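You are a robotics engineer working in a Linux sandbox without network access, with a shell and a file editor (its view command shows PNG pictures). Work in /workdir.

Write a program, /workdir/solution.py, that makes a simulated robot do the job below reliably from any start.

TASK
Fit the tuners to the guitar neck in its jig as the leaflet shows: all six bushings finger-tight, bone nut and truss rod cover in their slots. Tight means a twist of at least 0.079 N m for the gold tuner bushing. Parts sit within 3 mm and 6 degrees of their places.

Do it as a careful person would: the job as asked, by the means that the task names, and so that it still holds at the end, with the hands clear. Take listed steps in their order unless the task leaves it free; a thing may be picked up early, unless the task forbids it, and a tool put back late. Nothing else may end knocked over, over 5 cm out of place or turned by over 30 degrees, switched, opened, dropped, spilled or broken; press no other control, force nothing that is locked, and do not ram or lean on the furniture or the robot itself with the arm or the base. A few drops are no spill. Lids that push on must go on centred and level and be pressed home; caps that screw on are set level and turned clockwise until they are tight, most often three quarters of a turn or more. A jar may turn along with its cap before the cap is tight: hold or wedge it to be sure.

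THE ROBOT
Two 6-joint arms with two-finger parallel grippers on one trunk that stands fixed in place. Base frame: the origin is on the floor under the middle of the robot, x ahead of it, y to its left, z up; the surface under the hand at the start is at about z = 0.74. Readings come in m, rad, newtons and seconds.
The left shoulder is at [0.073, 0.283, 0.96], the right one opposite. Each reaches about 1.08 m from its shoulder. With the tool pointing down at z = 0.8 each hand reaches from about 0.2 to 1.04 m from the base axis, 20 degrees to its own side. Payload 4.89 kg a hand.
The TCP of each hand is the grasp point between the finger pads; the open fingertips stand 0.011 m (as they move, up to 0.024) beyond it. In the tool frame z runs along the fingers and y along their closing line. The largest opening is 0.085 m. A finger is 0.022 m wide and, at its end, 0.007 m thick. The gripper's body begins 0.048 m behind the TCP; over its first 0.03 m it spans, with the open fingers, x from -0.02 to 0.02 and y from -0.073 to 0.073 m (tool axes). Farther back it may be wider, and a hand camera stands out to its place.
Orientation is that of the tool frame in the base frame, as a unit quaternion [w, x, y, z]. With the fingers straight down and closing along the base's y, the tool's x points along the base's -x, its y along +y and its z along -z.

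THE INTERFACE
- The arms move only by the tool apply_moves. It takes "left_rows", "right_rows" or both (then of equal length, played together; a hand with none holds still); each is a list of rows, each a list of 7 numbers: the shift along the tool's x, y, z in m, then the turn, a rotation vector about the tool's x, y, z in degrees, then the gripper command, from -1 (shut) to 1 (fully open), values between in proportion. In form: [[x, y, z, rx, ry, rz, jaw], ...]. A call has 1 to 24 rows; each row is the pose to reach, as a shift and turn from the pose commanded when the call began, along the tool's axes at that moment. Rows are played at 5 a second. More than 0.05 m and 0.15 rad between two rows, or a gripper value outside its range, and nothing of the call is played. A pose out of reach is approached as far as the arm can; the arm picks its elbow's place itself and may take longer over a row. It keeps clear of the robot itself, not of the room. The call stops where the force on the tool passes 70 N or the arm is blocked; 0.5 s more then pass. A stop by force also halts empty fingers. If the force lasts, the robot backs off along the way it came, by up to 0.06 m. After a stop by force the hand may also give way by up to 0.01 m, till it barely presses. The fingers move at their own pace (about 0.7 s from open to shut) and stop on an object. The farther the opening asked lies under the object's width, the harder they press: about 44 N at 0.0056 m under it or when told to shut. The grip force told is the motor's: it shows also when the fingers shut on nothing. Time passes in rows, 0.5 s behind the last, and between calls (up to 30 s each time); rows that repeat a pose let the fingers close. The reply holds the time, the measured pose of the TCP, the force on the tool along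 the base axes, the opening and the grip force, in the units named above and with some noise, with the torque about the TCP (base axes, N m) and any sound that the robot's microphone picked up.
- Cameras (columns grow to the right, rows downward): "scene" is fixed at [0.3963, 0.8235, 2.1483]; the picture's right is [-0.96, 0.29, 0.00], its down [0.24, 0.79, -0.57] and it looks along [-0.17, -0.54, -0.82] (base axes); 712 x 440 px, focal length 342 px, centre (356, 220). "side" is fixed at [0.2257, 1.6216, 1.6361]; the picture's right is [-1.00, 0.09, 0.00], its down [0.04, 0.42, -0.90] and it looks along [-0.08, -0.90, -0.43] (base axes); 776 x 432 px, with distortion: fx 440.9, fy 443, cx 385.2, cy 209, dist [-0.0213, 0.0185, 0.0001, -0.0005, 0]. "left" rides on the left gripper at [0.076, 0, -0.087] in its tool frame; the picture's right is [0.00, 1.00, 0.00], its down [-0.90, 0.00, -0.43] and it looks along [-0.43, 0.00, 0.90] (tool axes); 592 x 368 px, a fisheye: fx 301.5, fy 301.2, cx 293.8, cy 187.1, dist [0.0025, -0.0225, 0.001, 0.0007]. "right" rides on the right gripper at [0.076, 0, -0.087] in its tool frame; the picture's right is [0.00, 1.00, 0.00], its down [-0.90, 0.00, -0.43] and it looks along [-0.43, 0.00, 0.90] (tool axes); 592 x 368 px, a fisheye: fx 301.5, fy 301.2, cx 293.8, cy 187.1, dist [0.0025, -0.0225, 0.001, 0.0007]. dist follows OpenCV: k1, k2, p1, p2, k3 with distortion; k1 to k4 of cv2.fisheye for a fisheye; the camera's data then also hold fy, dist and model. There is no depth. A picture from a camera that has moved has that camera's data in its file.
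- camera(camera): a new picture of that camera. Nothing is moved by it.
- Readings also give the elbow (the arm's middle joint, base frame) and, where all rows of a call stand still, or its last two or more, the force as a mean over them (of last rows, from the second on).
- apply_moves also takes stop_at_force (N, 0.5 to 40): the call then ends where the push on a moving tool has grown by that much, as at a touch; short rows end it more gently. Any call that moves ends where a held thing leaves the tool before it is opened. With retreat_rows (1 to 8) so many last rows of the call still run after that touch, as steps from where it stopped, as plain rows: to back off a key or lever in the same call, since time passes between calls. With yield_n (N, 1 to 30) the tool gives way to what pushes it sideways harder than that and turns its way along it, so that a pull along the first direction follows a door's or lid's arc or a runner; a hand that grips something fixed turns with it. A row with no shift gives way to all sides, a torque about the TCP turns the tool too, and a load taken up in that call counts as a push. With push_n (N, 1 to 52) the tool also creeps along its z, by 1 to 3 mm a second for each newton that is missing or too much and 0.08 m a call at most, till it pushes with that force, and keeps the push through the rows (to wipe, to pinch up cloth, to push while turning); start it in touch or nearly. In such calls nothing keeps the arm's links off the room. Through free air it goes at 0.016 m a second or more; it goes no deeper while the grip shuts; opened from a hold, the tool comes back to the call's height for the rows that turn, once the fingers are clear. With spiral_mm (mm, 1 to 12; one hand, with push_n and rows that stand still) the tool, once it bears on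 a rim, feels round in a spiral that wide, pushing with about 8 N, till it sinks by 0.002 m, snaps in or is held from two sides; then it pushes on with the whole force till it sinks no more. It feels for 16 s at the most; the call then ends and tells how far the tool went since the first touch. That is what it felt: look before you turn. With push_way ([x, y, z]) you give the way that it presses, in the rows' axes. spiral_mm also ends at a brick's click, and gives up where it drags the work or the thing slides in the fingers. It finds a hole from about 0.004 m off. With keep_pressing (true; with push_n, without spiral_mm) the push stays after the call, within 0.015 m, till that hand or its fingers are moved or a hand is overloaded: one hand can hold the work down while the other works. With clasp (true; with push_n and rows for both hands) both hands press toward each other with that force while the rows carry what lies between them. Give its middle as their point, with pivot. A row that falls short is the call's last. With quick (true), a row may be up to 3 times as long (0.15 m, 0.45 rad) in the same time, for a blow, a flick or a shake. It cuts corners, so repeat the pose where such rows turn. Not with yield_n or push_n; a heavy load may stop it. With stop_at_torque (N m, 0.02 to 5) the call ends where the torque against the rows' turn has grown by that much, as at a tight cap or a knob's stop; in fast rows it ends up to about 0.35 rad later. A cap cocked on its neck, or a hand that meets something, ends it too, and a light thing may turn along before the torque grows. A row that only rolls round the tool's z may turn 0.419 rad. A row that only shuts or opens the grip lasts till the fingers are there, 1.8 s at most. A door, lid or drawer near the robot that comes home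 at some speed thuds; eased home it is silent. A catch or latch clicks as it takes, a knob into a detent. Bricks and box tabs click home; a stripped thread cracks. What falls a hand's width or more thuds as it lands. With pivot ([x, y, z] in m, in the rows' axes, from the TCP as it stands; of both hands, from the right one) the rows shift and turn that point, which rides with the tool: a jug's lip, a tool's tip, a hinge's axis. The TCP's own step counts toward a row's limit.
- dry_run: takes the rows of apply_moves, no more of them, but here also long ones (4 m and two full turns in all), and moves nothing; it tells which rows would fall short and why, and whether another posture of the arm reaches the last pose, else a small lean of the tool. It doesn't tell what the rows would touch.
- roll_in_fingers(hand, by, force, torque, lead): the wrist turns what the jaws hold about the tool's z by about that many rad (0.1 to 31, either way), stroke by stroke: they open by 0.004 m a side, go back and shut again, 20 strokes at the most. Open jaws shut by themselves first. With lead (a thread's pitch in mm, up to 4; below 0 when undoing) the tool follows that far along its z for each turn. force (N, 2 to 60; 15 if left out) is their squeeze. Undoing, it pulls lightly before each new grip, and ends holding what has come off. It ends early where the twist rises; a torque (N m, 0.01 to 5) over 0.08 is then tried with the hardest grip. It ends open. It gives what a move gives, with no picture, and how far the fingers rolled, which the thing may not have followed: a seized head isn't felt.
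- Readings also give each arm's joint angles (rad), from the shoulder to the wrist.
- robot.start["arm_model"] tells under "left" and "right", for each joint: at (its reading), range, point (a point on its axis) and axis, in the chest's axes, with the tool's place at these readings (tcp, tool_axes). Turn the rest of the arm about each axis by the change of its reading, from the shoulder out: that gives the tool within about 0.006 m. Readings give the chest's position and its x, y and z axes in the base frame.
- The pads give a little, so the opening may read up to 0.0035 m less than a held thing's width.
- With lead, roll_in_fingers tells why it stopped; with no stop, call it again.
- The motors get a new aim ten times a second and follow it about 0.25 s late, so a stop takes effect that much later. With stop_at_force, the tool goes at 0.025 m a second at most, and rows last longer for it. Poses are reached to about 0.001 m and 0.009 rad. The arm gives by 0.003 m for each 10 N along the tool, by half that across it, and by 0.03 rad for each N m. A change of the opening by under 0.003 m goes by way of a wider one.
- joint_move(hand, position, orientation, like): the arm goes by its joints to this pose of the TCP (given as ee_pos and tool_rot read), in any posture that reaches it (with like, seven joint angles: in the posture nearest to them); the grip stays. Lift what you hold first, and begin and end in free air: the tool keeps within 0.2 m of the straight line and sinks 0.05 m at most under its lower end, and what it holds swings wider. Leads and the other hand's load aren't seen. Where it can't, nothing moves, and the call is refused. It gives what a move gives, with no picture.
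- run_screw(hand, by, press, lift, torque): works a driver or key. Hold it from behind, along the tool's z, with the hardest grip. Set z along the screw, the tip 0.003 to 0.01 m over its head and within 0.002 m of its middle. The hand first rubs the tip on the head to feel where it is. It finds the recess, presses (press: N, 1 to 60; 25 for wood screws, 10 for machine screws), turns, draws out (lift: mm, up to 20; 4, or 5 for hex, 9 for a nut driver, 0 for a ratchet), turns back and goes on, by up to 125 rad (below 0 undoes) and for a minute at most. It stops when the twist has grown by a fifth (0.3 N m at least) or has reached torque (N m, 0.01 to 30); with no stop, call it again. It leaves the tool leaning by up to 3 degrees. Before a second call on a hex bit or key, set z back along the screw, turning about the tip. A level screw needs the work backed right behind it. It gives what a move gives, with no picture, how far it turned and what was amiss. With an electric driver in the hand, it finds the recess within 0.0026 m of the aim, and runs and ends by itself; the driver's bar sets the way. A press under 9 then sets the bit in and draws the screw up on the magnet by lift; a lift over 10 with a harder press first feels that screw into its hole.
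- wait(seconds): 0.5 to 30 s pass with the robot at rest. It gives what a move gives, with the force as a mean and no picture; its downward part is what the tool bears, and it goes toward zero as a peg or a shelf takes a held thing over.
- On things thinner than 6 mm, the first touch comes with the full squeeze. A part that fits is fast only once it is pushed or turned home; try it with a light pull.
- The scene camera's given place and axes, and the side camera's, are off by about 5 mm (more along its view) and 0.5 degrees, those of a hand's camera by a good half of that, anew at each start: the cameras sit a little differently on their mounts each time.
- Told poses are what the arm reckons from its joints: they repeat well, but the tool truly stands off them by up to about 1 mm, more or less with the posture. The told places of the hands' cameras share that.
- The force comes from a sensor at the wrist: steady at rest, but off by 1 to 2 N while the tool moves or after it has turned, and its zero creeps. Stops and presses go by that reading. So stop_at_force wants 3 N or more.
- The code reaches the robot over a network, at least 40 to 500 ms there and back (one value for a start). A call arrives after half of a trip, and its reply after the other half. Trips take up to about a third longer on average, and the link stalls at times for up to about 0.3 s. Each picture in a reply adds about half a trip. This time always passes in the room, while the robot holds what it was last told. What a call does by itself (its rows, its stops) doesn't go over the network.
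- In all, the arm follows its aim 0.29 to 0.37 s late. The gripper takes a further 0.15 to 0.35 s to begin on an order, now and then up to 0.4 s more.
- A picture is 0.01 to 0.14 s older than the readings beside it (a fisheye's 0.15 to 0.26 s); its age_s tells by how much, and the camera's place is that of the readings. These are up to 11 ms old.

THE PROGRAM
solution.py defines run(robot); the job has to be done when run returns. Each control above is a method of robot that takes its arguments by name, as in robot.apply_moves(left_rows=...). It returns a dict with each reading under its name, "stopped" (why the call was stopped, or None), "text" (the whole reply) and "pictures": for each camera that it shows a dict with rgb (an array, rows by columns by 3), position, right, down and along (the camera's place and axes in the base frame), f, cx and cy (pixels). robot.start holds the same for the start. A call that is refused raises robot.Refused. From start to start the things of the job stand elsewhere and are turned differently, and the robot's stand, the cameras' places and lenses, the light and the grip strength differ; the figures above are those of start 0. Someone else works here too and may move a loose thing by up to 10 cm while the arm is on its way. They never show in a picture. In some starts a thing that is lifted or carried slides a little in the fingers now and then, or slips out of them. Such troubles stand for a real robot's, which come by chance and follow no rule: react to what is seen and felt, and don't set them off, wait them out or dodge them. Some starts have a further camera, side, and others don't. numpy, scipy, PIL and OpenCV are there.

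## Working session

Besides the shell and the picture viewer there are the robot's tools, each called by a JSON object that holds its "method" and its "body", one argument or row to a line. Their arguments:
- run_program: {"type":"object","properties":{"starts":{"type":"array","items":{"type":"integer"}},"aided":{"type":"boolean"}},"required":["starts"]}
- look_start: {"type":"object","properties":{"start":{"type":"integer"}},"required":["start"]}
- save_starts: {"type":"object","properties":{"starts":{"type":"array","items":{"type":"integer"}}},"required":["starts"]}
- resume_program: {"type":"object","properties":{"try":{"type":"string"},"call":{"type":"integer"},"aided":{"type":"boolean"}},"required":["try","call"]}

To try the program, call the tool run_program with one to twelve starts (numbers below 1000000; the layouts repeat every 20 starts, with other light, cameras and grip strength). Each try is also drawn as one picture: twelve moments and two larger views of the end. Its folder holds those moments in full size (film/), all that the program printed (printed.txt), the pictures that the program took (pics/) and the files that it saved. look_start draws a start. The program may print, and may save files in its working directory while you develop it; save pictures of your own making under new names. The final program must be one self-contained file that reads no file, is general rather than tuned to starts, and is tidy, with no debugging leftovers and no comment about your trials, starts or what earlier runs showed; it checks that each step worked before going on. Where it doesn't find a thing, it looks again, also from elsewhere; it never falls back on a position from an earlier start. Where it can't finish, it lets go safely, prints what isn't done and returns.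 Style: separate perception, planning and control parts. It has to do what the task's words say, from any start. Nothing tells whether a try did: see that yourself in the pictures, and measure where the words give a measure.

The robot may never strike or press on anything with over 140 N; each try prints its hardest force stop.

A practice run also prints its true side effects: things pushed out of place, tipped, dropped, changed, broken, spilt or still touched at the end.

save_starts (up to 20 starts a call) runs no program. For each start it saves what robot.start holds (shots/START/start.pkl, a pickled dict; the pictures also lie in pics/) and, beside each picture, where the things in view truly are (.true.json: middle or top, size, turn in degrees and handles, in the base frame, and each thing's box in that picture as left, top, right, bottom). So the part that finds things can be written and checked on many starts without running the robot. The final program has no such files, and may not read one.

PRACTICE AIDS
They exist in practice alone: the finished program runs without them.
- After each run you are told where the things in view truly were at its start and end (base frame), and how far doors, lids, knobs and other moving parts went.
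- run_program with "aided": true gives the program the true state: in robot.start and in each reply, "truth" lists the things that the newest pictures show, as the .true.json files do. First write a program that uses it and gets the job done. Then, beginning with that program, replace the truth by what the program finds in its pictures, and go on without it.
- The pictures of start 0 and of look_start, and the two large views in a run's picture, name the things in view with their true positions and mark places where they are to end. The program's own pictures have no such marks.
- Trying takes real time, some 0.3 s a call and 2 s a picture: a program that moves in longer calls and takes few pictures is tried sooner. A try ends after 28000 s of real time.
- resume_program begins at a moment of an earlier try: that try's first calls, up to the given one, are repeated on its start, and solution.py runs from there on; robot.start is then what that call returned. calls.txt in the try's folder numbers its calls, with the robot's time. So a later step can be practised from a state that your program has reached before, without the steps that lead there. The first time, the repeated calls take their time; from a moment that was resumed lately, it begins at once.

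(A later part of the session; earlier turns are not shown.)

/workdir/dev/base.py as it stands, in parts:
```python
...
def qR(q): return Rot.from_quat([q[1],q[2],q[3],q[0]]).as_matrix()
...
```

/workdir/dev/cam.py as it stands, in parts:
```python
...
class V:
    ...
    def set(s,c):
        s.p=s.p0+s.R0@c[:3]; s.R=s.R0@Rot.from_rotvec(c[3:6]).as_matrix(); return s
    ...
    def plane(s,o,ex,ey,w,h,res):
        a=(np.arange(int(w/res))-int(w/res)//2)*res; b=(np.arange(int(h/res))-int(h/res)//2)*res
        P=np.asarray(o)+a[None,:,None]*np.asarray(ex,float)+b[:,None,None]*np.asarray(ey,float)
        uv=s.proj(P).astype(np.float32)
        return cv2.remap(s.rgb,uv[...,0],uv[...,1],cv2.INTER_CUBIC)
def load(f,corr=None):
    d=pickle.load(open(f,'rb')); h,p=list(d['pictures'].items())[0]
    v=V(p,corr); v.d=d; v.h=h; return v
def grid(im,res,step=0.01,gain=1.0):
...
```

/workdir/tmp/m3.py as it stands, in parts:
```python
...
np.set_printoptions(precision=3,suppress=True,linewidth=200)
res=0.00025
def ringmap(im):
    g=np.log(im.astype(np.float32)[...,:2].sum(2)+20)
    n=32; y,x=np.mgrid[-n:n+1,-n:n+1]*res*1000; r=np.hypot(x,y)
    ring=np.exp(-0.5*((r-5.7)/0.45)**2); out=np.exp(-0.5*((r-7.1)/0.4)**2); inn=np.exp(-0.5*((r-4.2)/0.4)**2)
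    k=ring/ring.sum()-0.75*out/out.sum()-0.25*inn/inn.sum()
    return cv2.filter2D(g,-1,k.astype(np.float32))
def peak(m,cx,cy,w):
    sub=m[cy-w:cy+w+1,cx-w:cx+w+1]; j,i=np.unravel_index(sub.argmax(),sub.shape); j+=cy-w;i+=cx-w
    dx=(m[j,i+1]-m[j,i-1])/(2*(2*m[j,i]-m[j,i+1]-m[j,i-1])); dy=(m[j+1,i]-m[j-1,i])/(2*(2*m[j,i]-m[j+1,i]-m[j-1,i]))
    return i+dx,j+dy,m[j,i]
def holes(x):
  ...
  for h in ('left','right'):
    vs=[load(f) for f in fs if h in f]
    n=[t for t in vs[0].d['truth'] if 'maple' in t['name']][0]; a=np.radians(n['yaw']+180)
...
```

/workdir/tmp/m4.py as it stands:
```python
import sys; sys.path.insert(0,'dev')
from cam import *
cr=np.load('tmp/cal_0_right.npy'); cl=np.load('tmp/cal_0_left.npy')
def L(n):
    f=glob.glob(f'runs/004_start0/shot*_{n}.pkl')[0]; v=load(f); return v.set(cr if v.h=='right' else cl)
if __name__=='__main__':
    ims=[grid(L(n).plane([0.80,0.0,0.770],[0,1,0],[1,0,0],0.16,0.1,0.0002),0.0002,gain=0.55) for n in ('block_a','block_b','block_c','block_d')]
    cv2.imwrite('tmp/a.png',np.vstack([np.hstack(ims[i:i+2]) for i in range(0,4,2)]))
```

View /workdir/tmp/a.png

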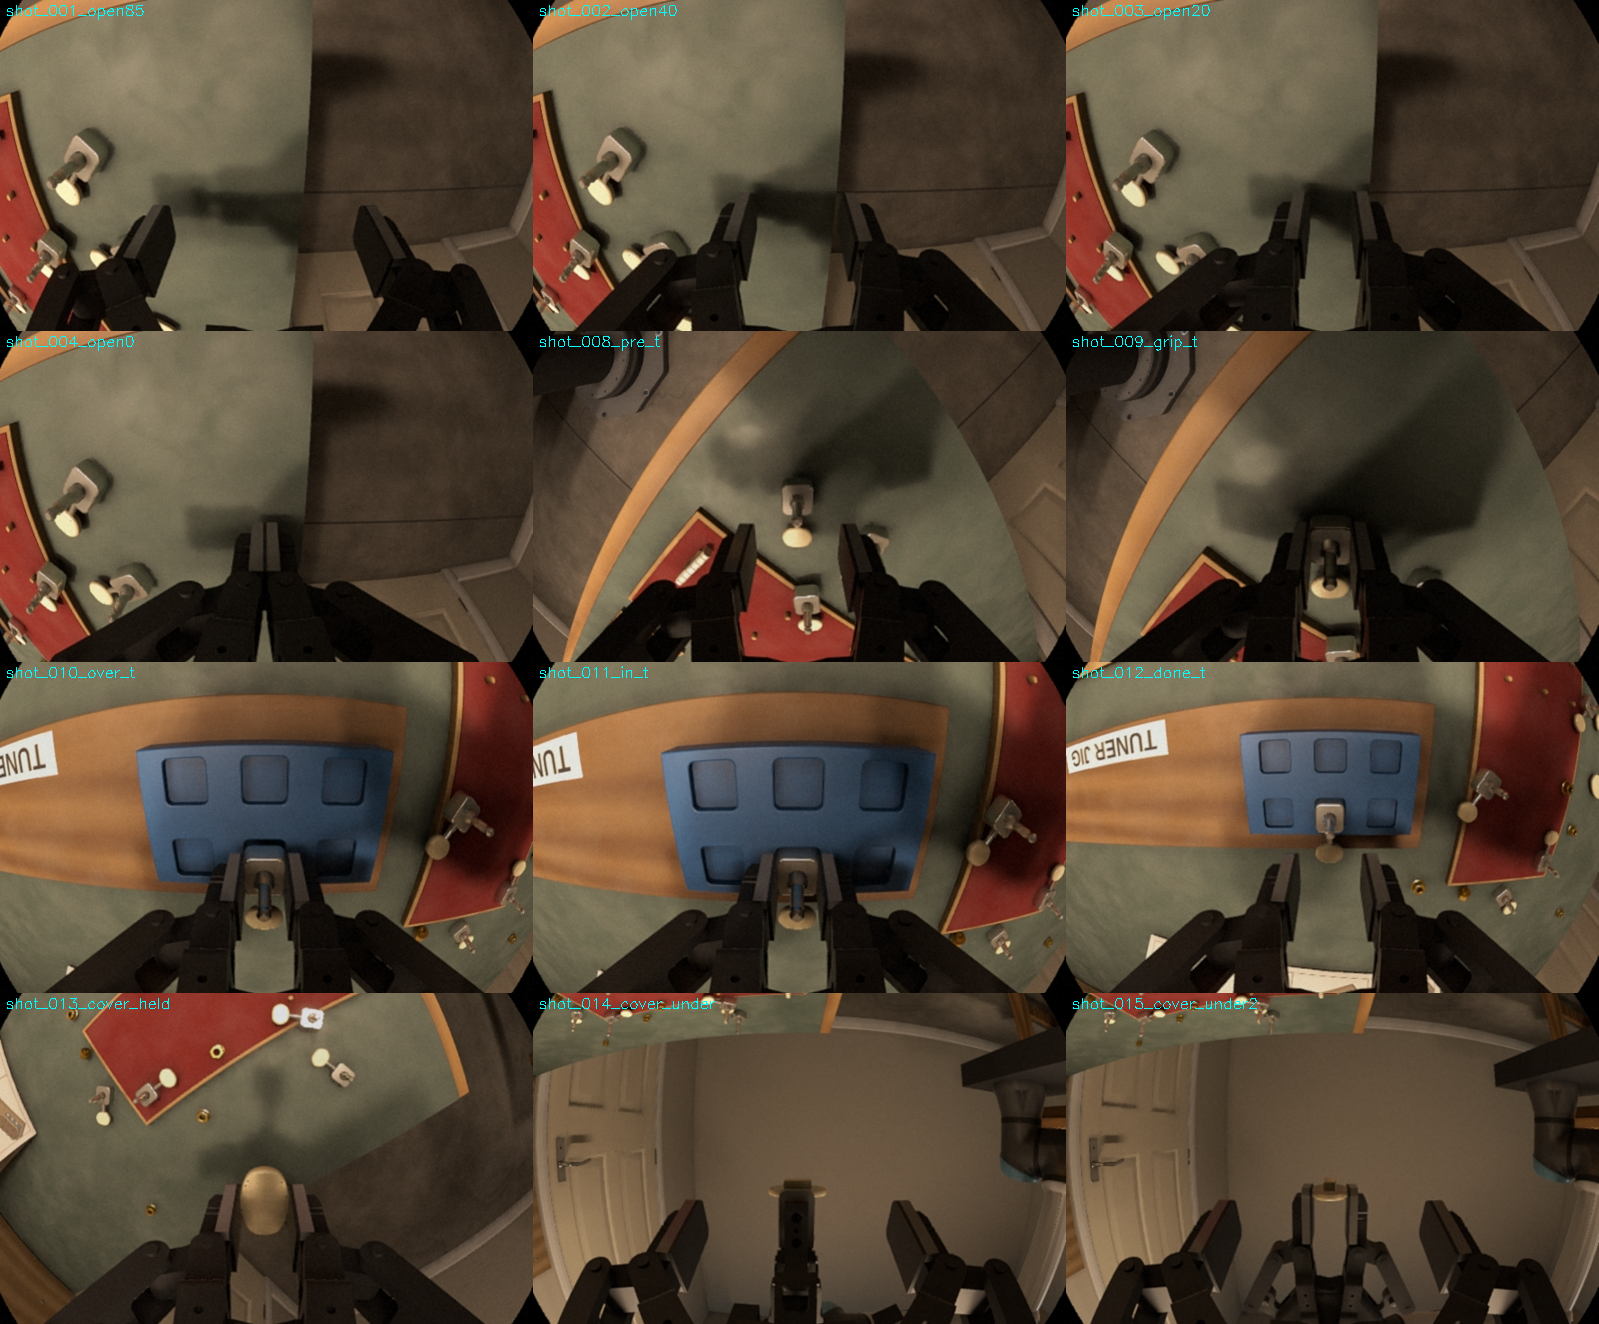

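View /workdir/tmp/b.png

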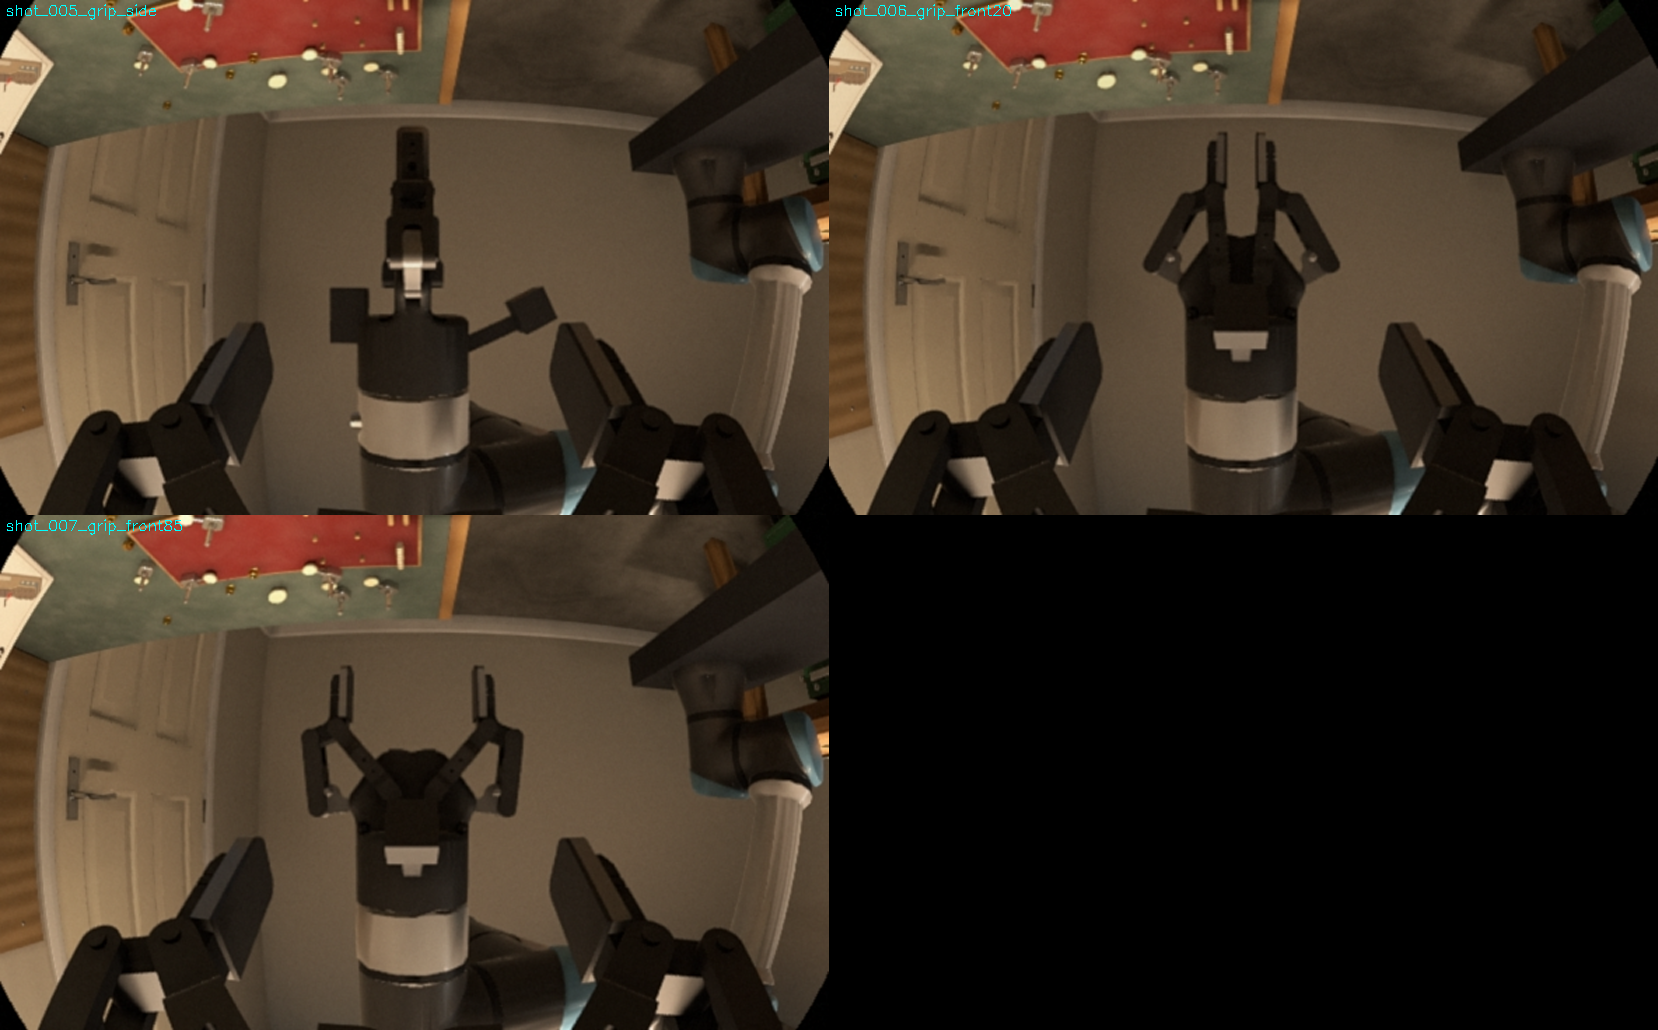

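```bash
cd /workdir; cat > tmp/m7.py <<'E'
import sys; sys.path.insert(0,'tmp')
from m4 import *
X,Y,Z=np.eye(3)
def L(n):
    f=glob.glob(f'runs/006_start0/shot*_{n}.pkl')[0]; v=load(f); return v.set(cr if v.h=='right' else cl)
ims=[]
for n in ('grip_side','grip_front20','grip_front85'):
    v=L(n); tp=np.array(v.d['left_ee_pos']); ims.append(grid(v.plane(tp+[0,0,0.08],X,-Z,0.21,0.24,0.0004),0.0004,0.02,0.5))
row=np.hstack(ims)
ims=[]
for n in ('cover_under','cover_under2'):
    v=L(n); tp=np.array(v.d['left_ee_pos']); ims.append(grid(v.plane(tp+[0,0,-0.02],X,-Z,0.0525,0.026,0.0000667),0.0000667,0.002,0.5))
r2=np.hstack(ims); W=min(r2.shape[1],row.shape[1])
cv2.imwrite('tmp/a.png',np.vstack([row[:,:W],r2[:,:W]]))
E
python3 tmp/m7.py
```

```text
(no output)
```

View /workdir/tmp/a.png

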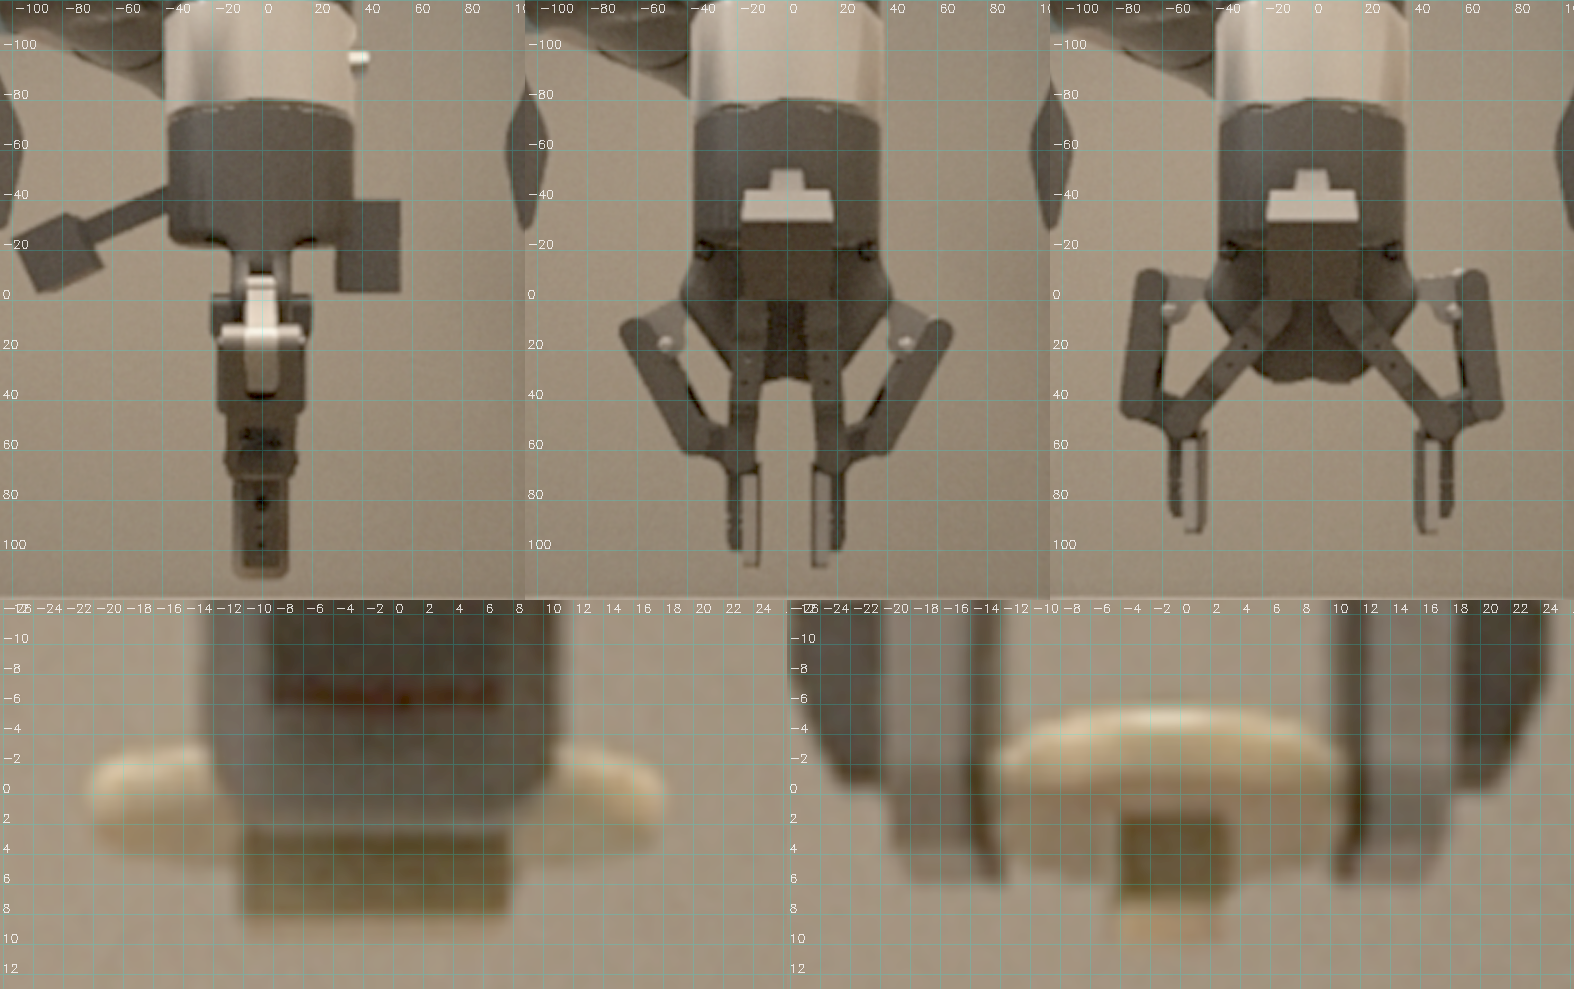

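```bash
cd /workdir; sed -e 's|vs=\[load(f) for f in fs if h in f\]|vs=[load(f) for f in fs if h in f]; fixv(vs,h)|' -e "s|np.save(.*||" -e "s|print('    .*||" tmp/m3.py > tmp/m3b.py; python3 - <<'E'
s=open('/workdir/tmp/m3b.py').read()
s=s.replace("res=0.00025\n","""res=0.00025
MODE=sys.argv[1]
a_=np.radians(25.49); M=np.array([[0,1,0],[-np.cos(a_),0,-np.sin(a_)],[-np.sin(a_),0,np.cos(a_)]]).T; MP=np.array([0.0762,0,-0.0863])
def fixv(vs,h):
    B=Rot.from_matrix([qR(v.d[h+'_tool_rot'])@M@v.R0.T for v in vs]); Bm=B.mean().as_matrix()
    off=np.array([np.array(v.d[h+'_ee_pos'])+Bm@v.R0@M.T@MP-v.p0 for v in vs])
    print('   bias',np.degrees(B.mean().as_rotvec()),'sd',np.degrees(B.as_rotvec().std(0)),'off',off.mean(0)*1000,off.std(0)*1000)
    for v in vs:
        if MODE=='tcp': R=qR(v.d[h+'_tool_rot']); v.R0=R@M; v.p0=np.array(v.d[h+'_ee_pos'])+R@MP
        else: v.R0=Bm@v.R0; v.p0=v.p0+off.mean(0)
""")
open('/workdir/tmp/m3b.py','w').write(s)
E
python3 tmp/m3b.py tcp | grep -v bias; python3 tmp/m3b.py mix
```

```text
0 left n 66 rms [0.183 0.192] x [633.969   1.217 777.75 ] 87.66244077210158 [37.996 42.018] c [-0.344  1.386  0.784] [-0.529  0.188 -0.071]
0 right n 65 rms [0.215 0.289] x [633.885   1.55  777.838] 87.76943169767685 [38.316 42.3  ] c [ 0.399  1.699 -0.247] [ 0.038 -0.141 -0.182]
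2 left n 66 rms [0.204 0.209] x [ 498.903 -137.027  777.643] 88.88507180261668 [38.186 42.207] c [ 2.264 -0.914  1.178] [-0.125  0.499 -0.435]
2 right n 66 rms [0.239 0.16 ] x [ 498.726 -136.919  778.169] 88.60208229583196 [38.094 42.097] c [0.796 2.203 3.042] [-0.318  0.031 -0.102]
7 left n 66 rms [0.178 0.236] x [640.435 -15.311 777.939] 92.12285426589102 [38.181 42.194] c [-1.536  1.572 -2.708] [-0.031  0.095 -0.271]
7 right n 66 rms [0.288 0.224] x [640.58  -15.042 777.649] 92.3166809251874 [38.17  42.173] c [-1.163 -3.401  0.875] [-0.124  0.167 -0.17 ]
   bias [-0.086  0.101  0.099] sd [0.034 0.03  0.037] off [ 0.979 -0.6    0.016] [0.213 0.152 0.115]
0 left n 66 rms [0.16  0.202] x [633.96    1.298 777.29 ] 87.92629308066189 [38.069 42.086] c [-0.392  1.417  0.882] [-0.453  0.235 -0.328]
   bias [-0.068  0.09   0.114] sd [0.057 0.055 0.044] off [ 0.96  -0.711  0.156] [0.232 0.172 0.161]
0 right n 65 rms [0.195 0.126] x [633.881   1.613 777.309] 87.74941706904129 [38.168 42.164] c [0.32  1.765 0.863] [ 0.101 -0.085 -0.132]
   bias [ 0.076 -0.005 -0.009] sd [0.05  0.031 0.057] off [-0.731  0.607  0.011] [0.177 0.169 0.103]
2 left n 66 rms [0.179 0.148] x [ 498.951 -137.092  777.369] 88.77989123818992 [38.179 42.215] c [ 2.405 -0.942  1.494] [-0.134  0.418 -0.34 ]
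   bias [ 0.077 -0.011 -0.023] sd [0.045 0.031 0.045] off [-0.65   0.815  0.089] [0.215 0.2   0.149]
2 right n 66 rms [0.22  0.178] x [ 498.752 -136.896  777.555] 88.69130408818253 [38.115 42.11 ] c [0.625 2.195 3.583] [-0.274  0.08  -0.168]
   bias [-0.032 -0.161 -0.051] sd [0.032 0.038 0.049] off [0.445 1.128 0.008] [0.23  0.215 0.151]
7 left n 66 rms [0.143 0.178] x [640.517 -15.296 777.646] 92.35689440916538 [38.075 42.048] c [-2.163  1.707 -1.815] [ 0.014  0.302 -0.462]
   bias [-0.052 -0.127 -0.054] sd [0.043 0.05  0.038] off [0.611 1.048 0.219] [0.175 0.142 0.233]
7 right n 66 rms [0.265 0.212] x [640.637 -15.051 777.428] 92.06999757951202 [38.115 42.127] c [-1.051 -3.412  1.313] [-0.149  0.136  0.08 ]
```

```bash
cd /workdir; ls; ls dev tmp runs; cat dev/base.py; cat dev/cam.py
```

```text
dev
pics
runs
shots
solution.py
start0
tmp
dev:
base.py
cam.py
e1.py
e2.py
e3.py
e4.py

runs:
002_start1
003_start0
004_start0
005_start0
005_start2
005_start7
006_start0

tmp:
a.png
b.png
c.png
cal_0_left.npy
cal_0_right.npy
cal_2_left.npy
cal_2_right.npy
cal_7_left.npy
cal_7_right.npy
d.png
l0.png
l1.png
l2.png
l3.png
l4.png
lay.py
m1.py
m2.py
m3.py
m3b.py
m4.py
m5.py
m6.py
m7.py
mont.py
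up.py
import numpy as np, cv2, pickle, time
from scipy.spatial.transform import Rotation as Rot
np.set_printoptions(precision=4,suppress=True,linewidth=200)
DOWN = np.array([[-1.,0,0],[0,1,0],[0,0,-1]])
def qR(q): return Rot.from_quat([q[1],q[2],q[3],q[0]]).as_matrix()
def Rq(R):
    q=Rot.from_matrix(R).as_quat(); return [q[3],q[0],q[1],q[2]]
def rz(a): return Rot.from_euler('z',a,degrees=True).as_matrix()
def ry(a): return Rot.from_euler('y',a,degrees=True).as_matrix()
def rx(a): return Rot.from_euler('x',a,degrees=True).as_matrix()
CAM_P=np.array([0.076,0,-0.087])
class Dev:
    def __init__(s,robot):
        s.r=robot; s.last=robot.start; s.jaw={h:(1 if robot.start[h+'_finger_force']<5 else -1) for h in ('left','right')}; s.n=0
        s.cmd={h:s.pose(h) for h in ('left','right')}; s.truth=robot.start.get('truth')
    def pose(s,h): return np.array(s.last[h+'_ee_pos']),qR(s.last[h+'_tool_rot'])
    def move(s,h,p=None,R=None,jaw=None,step=0.045,hold=0,rel=None,**kw):
        if jaw is not None: s.jaw[h]=jaw
        if p is None: p=s.cmd[h][0]
        if rel is not None: p=p+np.array(rel)
        if R is None: R=s.cmd[h][1]
        while True:
            p0,R0=s.cmd[h]
            d=R0.T@(np.array(p)-p0); w=Rot.from_matrix(R0.T@R).as_rotvec()
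            n=int(max(1,np.ceil(np.linalg.norm(d)/step),np.ceil(np.linalg.norm(w)/0.14)))
            m=min(n,24-hold)
            rows=[[*(d*k/n),*np.degrees(w*k/n),s.jaw[h]] for k in range(1,m+1)]
            rows+=[rows[-1]]*hold
            s.last=s.r.apply_moves(**{h+'_rows':[[float(v) for v in r] for r in rows]},**kw)
            s.cmd[h]=(p0+R0@d*m/n,R0@Rot.from_rotvec(w*m/n).as_matrix())
            if s.last['stopped']: print('stopped',s.last['stopped'])
            if s.last['stopped'] or 'out of reach' in s.last['text'] or 'push_n' in kw:
                if 'out of reach' in s.last['text']: print('REACH',[l for l in s.last['text'].split('\n') if 'reach' in l])
                s.cmd[h]=s.pose(h); return s.last
            if m==n: return s.last
    def fix(s,h,p,R,n=1):
        for _ in range(n):
            s.cmd[h]=s.pose(h); s.move(h,p,R,hold=1)
    def look(s,target,dist,R):
        along=R@np.array([-0.43,0,0.9]); along/=np.linalg.norm(along)
        return np.array(target)-along*dist-R@CAM_P
    def shot(s,cam,name=None):
        r=s.r.camera(camera=cam); s.n+=1
        d=dict(s.last); d.update(r); s.truth=r.get('truth')
        pickle.dump(d,open(f'shot_{s.n:03d}_{name or cam}.pkl','wb'))
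        return r
    def things(s,name): return [t for t in s.truth if name==t['name'] or (name!='tuner' and name in t['name'])]
    def st(s,h,tag=''):
        l=s.last; print(tag,'t',l['time'],'p',l[h+'_ee_pos'],'q',l[h+'_tool_rot'],'F',l[h+'_wrist_force'],'T',l[h+'_torque'],'open',l[h+'_opening'],'ff',l[h+'_finger_force'],l['stopped'])
    def extra(s):
        for l in s.last['text'].split('\n'):
            if not any(l.startswith(a) for a in ('time','left_','right_','chest','left joints','right joints')): print('   >>',l)
import numpy as np, cv2, pickle, glob
from scipy.spatial.transform import Rotation as Rot
from scipy.optimize import least_squares
def qR(q): return Rot.from_quat([q[1],q[2],q[3],q[0]]).as_matrix()
class V:
    def __init__(s,pic,corr=None):
        s.pic=pic; s.rgb=pic['rgb']
        R=np.c_[pic['right'],pic['down'],pic['along']]
        u,_,vt=np.linalg.svd(R); s.R0=u@vt; s.p0=np.array(pic['position'],float)
        s.set(np.zeros(6) if corr is None else corr)
    def set(s,c):
        s.p=s.p0+s.R0@c[:3]; s.R=s.R0@Rot.from_rotvec(c[3:6]).as_matrix(); return s
    def proj(s,P):
        q=(np.asarray(P,float)-s.p)@s.R; k=s.pic['dist']
        r=np.hypot(q[...,0],q[...,1])+1e-12; t=np.arctan2(r,q[...,2]); t2=t*t
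        d=t*(1+t2*(k[0]+t2*(k[1]+t2*(k[2]+t2*k[3]))))/r
        return np.stack([s.pic['f']*d*q[...,0]+s.pic['cx'],s.pic['fy']*d*q[...,1]+s.pic['cy']],-1)
    def ray(s,uv):
        uv=np.asarray(uv,float); x=(uv[...,0]-s.pic['cx'])/s.pic['f']; y=(uv[...,1]-s.pic['cy'])/s.pic['fy']
        d=np.hypot(x,y)+1e-12; t=d.copy(); k=s.pic['dist']
        for _ in range(10):
            t2=t*t; t=d/(1+t2*(k[0]+t2*(k[1]+t2*(k[2]+t2*k[3]))))
        return np.stack([np.sin(t)*x/d,np.sin(t)*y/d,np.cos(t)],-1)@s.R.T
    def hit(s,uv,z):
        r=s.ray(uv); return s.p+r*((z-s.p[2])/r[...,2])[...,None]
    def plane(s,o,ex,ey,w,h,res):
        a=(np.arange(int(w/res))-int(w/res)//2)*res; b=(np.arange(int(h/res))-int(h/res)//2)*res
        P=np.asarray(o)+a[None,:,None]*np.asarray(ex,float)+b[:,None,None]*np.asarray(ey,float)
        uv=s.proj(P).astype(np.float32)
        return cv2.remap(s.rgb,uv[...,0],uv[...,1],cv2.INTER_CUBIC)
def load(f,corr=None):
    d=pickle.load(open(f,'rb')); h,p=list(d['pictures'].items())[0]
    v=V(p,corr); v.d=d; v.h=h; return v
def grid(im,res,step=0.01,gain=1.0):
    im=np.clip(255*(im/255.)**gain,0,255).astype(np.uint8)[:,:,::-1].copy(); H,W=im.shape[:2]; o=im.copy()
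    n=step/res
    for k in range(-40,41):
        x=int(round(W//2+k*n)); y=int(round(H//2+k*n))
        if 0<=x<W: cv2.line(o,(x,0),(x,H),(255,255,0),1); cv2.putText(im,str(int(round(k*step*1000))),(x+2,12),0,0.4,(255,255,255),1)
        if 0<=y<H: cv2.line(o,(0,y),(W,y),(255,255,0),1); cv2.putText(im,str(int(round(k*step*1000))),(2,y-2),0,0.4,(255,255,255),1)
    return cv2.addWeighted(im,0.8,o,0.2,0)
```

```bash
cd /workdir; cat tmp/m3b.py; cat tmp/lay.py; cat tmp/mont.py; cat dev/e4.py
```

```text
import sys; sys.path.insert(0,'dev')
from cam import *
np.set_printoptions(precision=3,suppress=True,linewidth=200)
res=0.00025
MODE=sys.argv[1]
a_=np.radians(25.49); M=np.array([[0,1,0],[-np.cos(a_),0,-np.sin(a_)],[-np.sin(a_),0,np.cos(a_)]]).T; MP=np.array([0.0762,0,-0.0863])
def fixv(vs,h):
    B=Rot.from_matrix([qR(v.d[h+'_tool_rot'])@M@v.R0.T for v in vs]); Bm=B.mean().as_matrix()
    off=np.array([np.array(v.d[h+'_ee_pos'])+Bm@v.R0@M.T@MP-v.p0 for v in vs])
    print('   bias',np.degrees(B.mean().as_rotvec()),'sd',np.degrees(B.as_rotvec().std(0)),'off',off.mean(0)*1000,off.std(0)*1000)
    for v in vs:
        if MODE=='tcp': R=qR(v.d[h+'_tool_rot']); v.R0=R@M; v.p0=np.array(v.d[h+'_ee_pos'])+R@MP
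        else: v.R0=Bm@v.R0; v.p0=v.p0+off.mean(0)
def ringmap(im):
    g=np.log(im.astype(np.float32)[...,:2].sum(2)+20)
    n=32; y,x=np.mgrid[-n:n+1,-n:n+1]*res*1000; r=np.hypot(x,y)
    ring=np.exp(-0.5*((r-5.7)/0.45)**2); out=np.exp(-0.5*((r-7.1)/0.4)**2); inn=np.exp(-0.5*((r-4.2)/0.4)**2)
    k=ring/ring.sum()-0.75*out/out.sum()-0.25*inn/inn.sum()
    return cv2.filter2D(g,-1,k.astype(np.float32))
def peak(m,cx,cy,w):
    sub=m[cy-w:cy+w+1,cx-w:cx+w+1]; j,i=np.unravel_index(sub.argmax(),sub.shape); j+=cy-w;i+=cx-w
    dx=(m[j,i+1]-m[j,i-1])/(2*(2*m[j,i]-m[j,i+1]-m[j,i-1])); dy=(m[j+1,i]-m[j-1,i])/(2*(2*m[j,i]-m[j+1,i]-m[j-1,i]))
    return i+dx,j+dy,m[j,i]
def holes(x):
    c,s=np.cos(x[3]),np.sin(x[3]); L=np.array([[i*x[4],j*x[5]/2] for i in (-1,0,1) for j in (-1,1)])
    return np.c_[x[0]+c*L[:,0]-s*L[:,1],x[1]+s*L[:,0]+c*L[:,1],np.full(6,x[2])]
for st in (0,2,7):
  fs=sorted(glob.glob(f'runs/005_start{st}/shot*.pkl'))
  for h in ('left','right'):
    vs=[load(f) for f in fs if h in f]; fixv(vs,h)
    n=[t for t in vs[0].d['truth'] if 'maple' in t['name']][0]; a=np.radians(n['yaw']+180)
    x=np.array([*(np.array(n['centre'][:2])+0.248*np.array([np.cos(a),np.sin(a)])),0.778,a,0.038,0.042]); c=np.zeros(6)
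    for it in range(3):
        obs=[]
        for k,v in enumerate(vs):
            v.set(c); im=v.plane(x[:3],[1,0,0],[0,1,0],0.1,0.14,res); m=ringmap(im)
            for i,P in enumerate(holes(x)):
                u=(P-x[:3])/res+[200,280,0]
                px,py,sc=peak(m,int(u[0]),int(u[1]),36 if it==0 else 8)
                if sc>0.12: obs.append((k,i,v.proj(x[:3]+np.array([px-200,py-280,0])*res),sc))
        def f(z):
            H=holes(z[:6]); r=[]
            for v in vs: v.set(z[6:])
            for k,i,uv,sc in obs: r.append(vs[k].proj(H[i])-uv)
            return np.ravel(r)
        so=least_squares(f,np.r_[x,c],loss='soft_l1',f_scale=0.5,x_scale=0.001); x,c=so.x[:6],so.x[6:]
    r=f(so.x).reshape(-1,2)
    cov=np.linalg.inv(so.jac.T@so.jac)*r.var()
    print(st,h,'n',len(obs),'rms',r.std(0),'x',x[:3]*1000,np.degrees(x[3]),x[4:]*1000,'c',c[:3]*1000,np.degrees(c[3:]))
    
    
    
import json,glob,sys,os
for s in range(20):
    T=[]
    for f in sorted(glob.glob(f'shots/{s}/pics/*.true.json')):
        for t in json.load(open(f))['things']:
            k=(t['name'],tuple(t['centre']))
            if k not in [(a['name'],tuple(a['centre'])) for a in T]: T.append(t)
    print('== start',s)
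    for t in sorted(T,key=lambda t:t['name']):
        print('  ',t['name'][:22].ljust(22),t['centre'],t['size'],t['yaw'],t['tilt'],t['foot_top_z'])
import sys,cv2,pickle,glob,numpy as np
# mont.py out scale cols crop(x0,y0,x1,y1|-) files...
out=sys.argv[1]; s=float(sys.argv[2]); cols=int(sys.argv[3]); crop=sys.argv[4]
ims=[]
for f in sys.argv[5:]:
    if f.endswith('.pkl'):
        d=pickle.load(open(f,'rb')); p=list(d['pictures'].values())[0]; im=p['rgb'][:,:,::-1].copy()
    else: im=cv2.imread(f)
    if crop!='-':
        x0,y0,x1,y1=map(int,crop.split(',')); im=im[y0:y1,x0:x1]
    im=cv2.resize(im,None,fx=s,fy=s,interpolation=cv2.INTER_CUBIC)
    cv2.putText(im,f.split('/')[-1][:-4],(5,15),0,0.5,(255,255,0),1)
    ims.append(im)
H=max(i.shape[0] for i in ims); W=max(i.shape[1] for i in ims)
ims=[np.pad(i,((0,H-i.shape[0]),(0,W-i.shape[1]),(0,0))) for i in ims]
while len(ims)%cols: ims.append(np.zeros_like(ims[0]))
cv2.imwrite(out,np.vstack([np.hstack(ims[i:i+cols]) for i in range(0,len(ims),cols)]))
def J(w): return w/0.0425-1
def run(robot):
    d=Dev(robot); h='left'
    # fingertip reach
    d.move(h,[0.66,0.41,0.80],DOWN)
    for w in (0.085,0.06,0.04,0.028,0.02,0.012,0.0):
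        d.move(h,[0.66,0.41,0.772],jaw=J(w),hold=4); d.st(h,'pre')
        if w in(0.085,0.04,0.02,0): d.shot(h,f'open{int(w*1000)}')
        d.move(h,[0.66,0.41,0.745],step=0.002,stop_at_force=3); d.st(h,f'w {w}')
        d.move(h,[0.66,0.41,0.772])
    # gripper outline seen by the other hand
    d.move(h,[0.6,0.3,0.95],DOWN,jaw=J(0.02)); d.move(h,[0.6,0.1,0.95],DOWN)
    R=rz(90)@ry(-60)@DOWN
    d.move('right',[0.6,-0.2,1.05],DOWN); d.move('right',[0.6,-0.07,1.06],R,hold=2)
    d.shot('right','grip_side')
    d.move(h,R=rz(90)@DOWN,hold=2); d.shot('right','grip_front20')
    d.move(h,jaw=1,hold=4); d.shot('right','grip_front85')
    d.move('right',[0.6,-0.3,1.05],R); d.move('right',[0.5,-0.45,1.0],DOWN)
    # tuner
    a=45; post=np.array([0.641,0.307,0.74])+rz(a)@[0,0.013,0]
    R=rz(a-90)@DOWN
    d.move(h,post+[0,0,0.08],R,jaw=J(0.04),hold=2); d.shot(h,'pre_t')
    d.move(h,post+[0,0,0.0295],step=0.015,hold=2); d.st(h)
    d.move(h,jaw=-1,hold=1); d.st(h,'shut'); d.shot(h,'grip_t')
    d.move(h,rel=[0,0,0.1],step=0.025); d.st(h,'lift')
    pk=np.array([0.7995+0.021,-0.006,0.768])
    d.move(h,pk+[0,0,0.09],DOWN,hold=1); d.move(h,pk+[0,0,0.04],hold=2); d.st(h); d.shot(h,'over_t')
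    d.move(h,pk+[0,0,0.025],step=0.001,stop_at_force=6); d.st(h,'down'); d.extra(); d.shot(h,'in_t')
    d.move(h,jaw=J(0.03),hold=1); d.st(h,'open')
    d.move(h,rel=[0,0,0.07],step=0.02,hold=1); d.shot(h,'done_t'); print(d.things('tuner'))
    # cover underside
    c=np.array([0.787,0.319,0.74]); R=rz(58)@DOWN
    d.move(h,c+[0,0,0.15],R,jaw=J(0.045)); d.move(h,c+[0,0,0.028],step=0.02,hold=2); d.move(h,jaw=-1,hold=1); d.st(h,'cover')
    d.move(h,c+[0,0,0.2],step=0.025,hold=1); d.shot(h,'cover_held')
    d.move(h,[0.6,0.1,1.0],DOWN,hold=1)
    R=rz(90)@ry(-70)@DOWN
    d.move('right',[0.6,-0.2,1.0],DOWN); d.move('right',[0.6,0.03,0.985],R,hold=2); d.shot('right','cover_under')
    d.move(h,R=rz(90)@DOWN,hold=2); d.shot('right','cover_under2')
```

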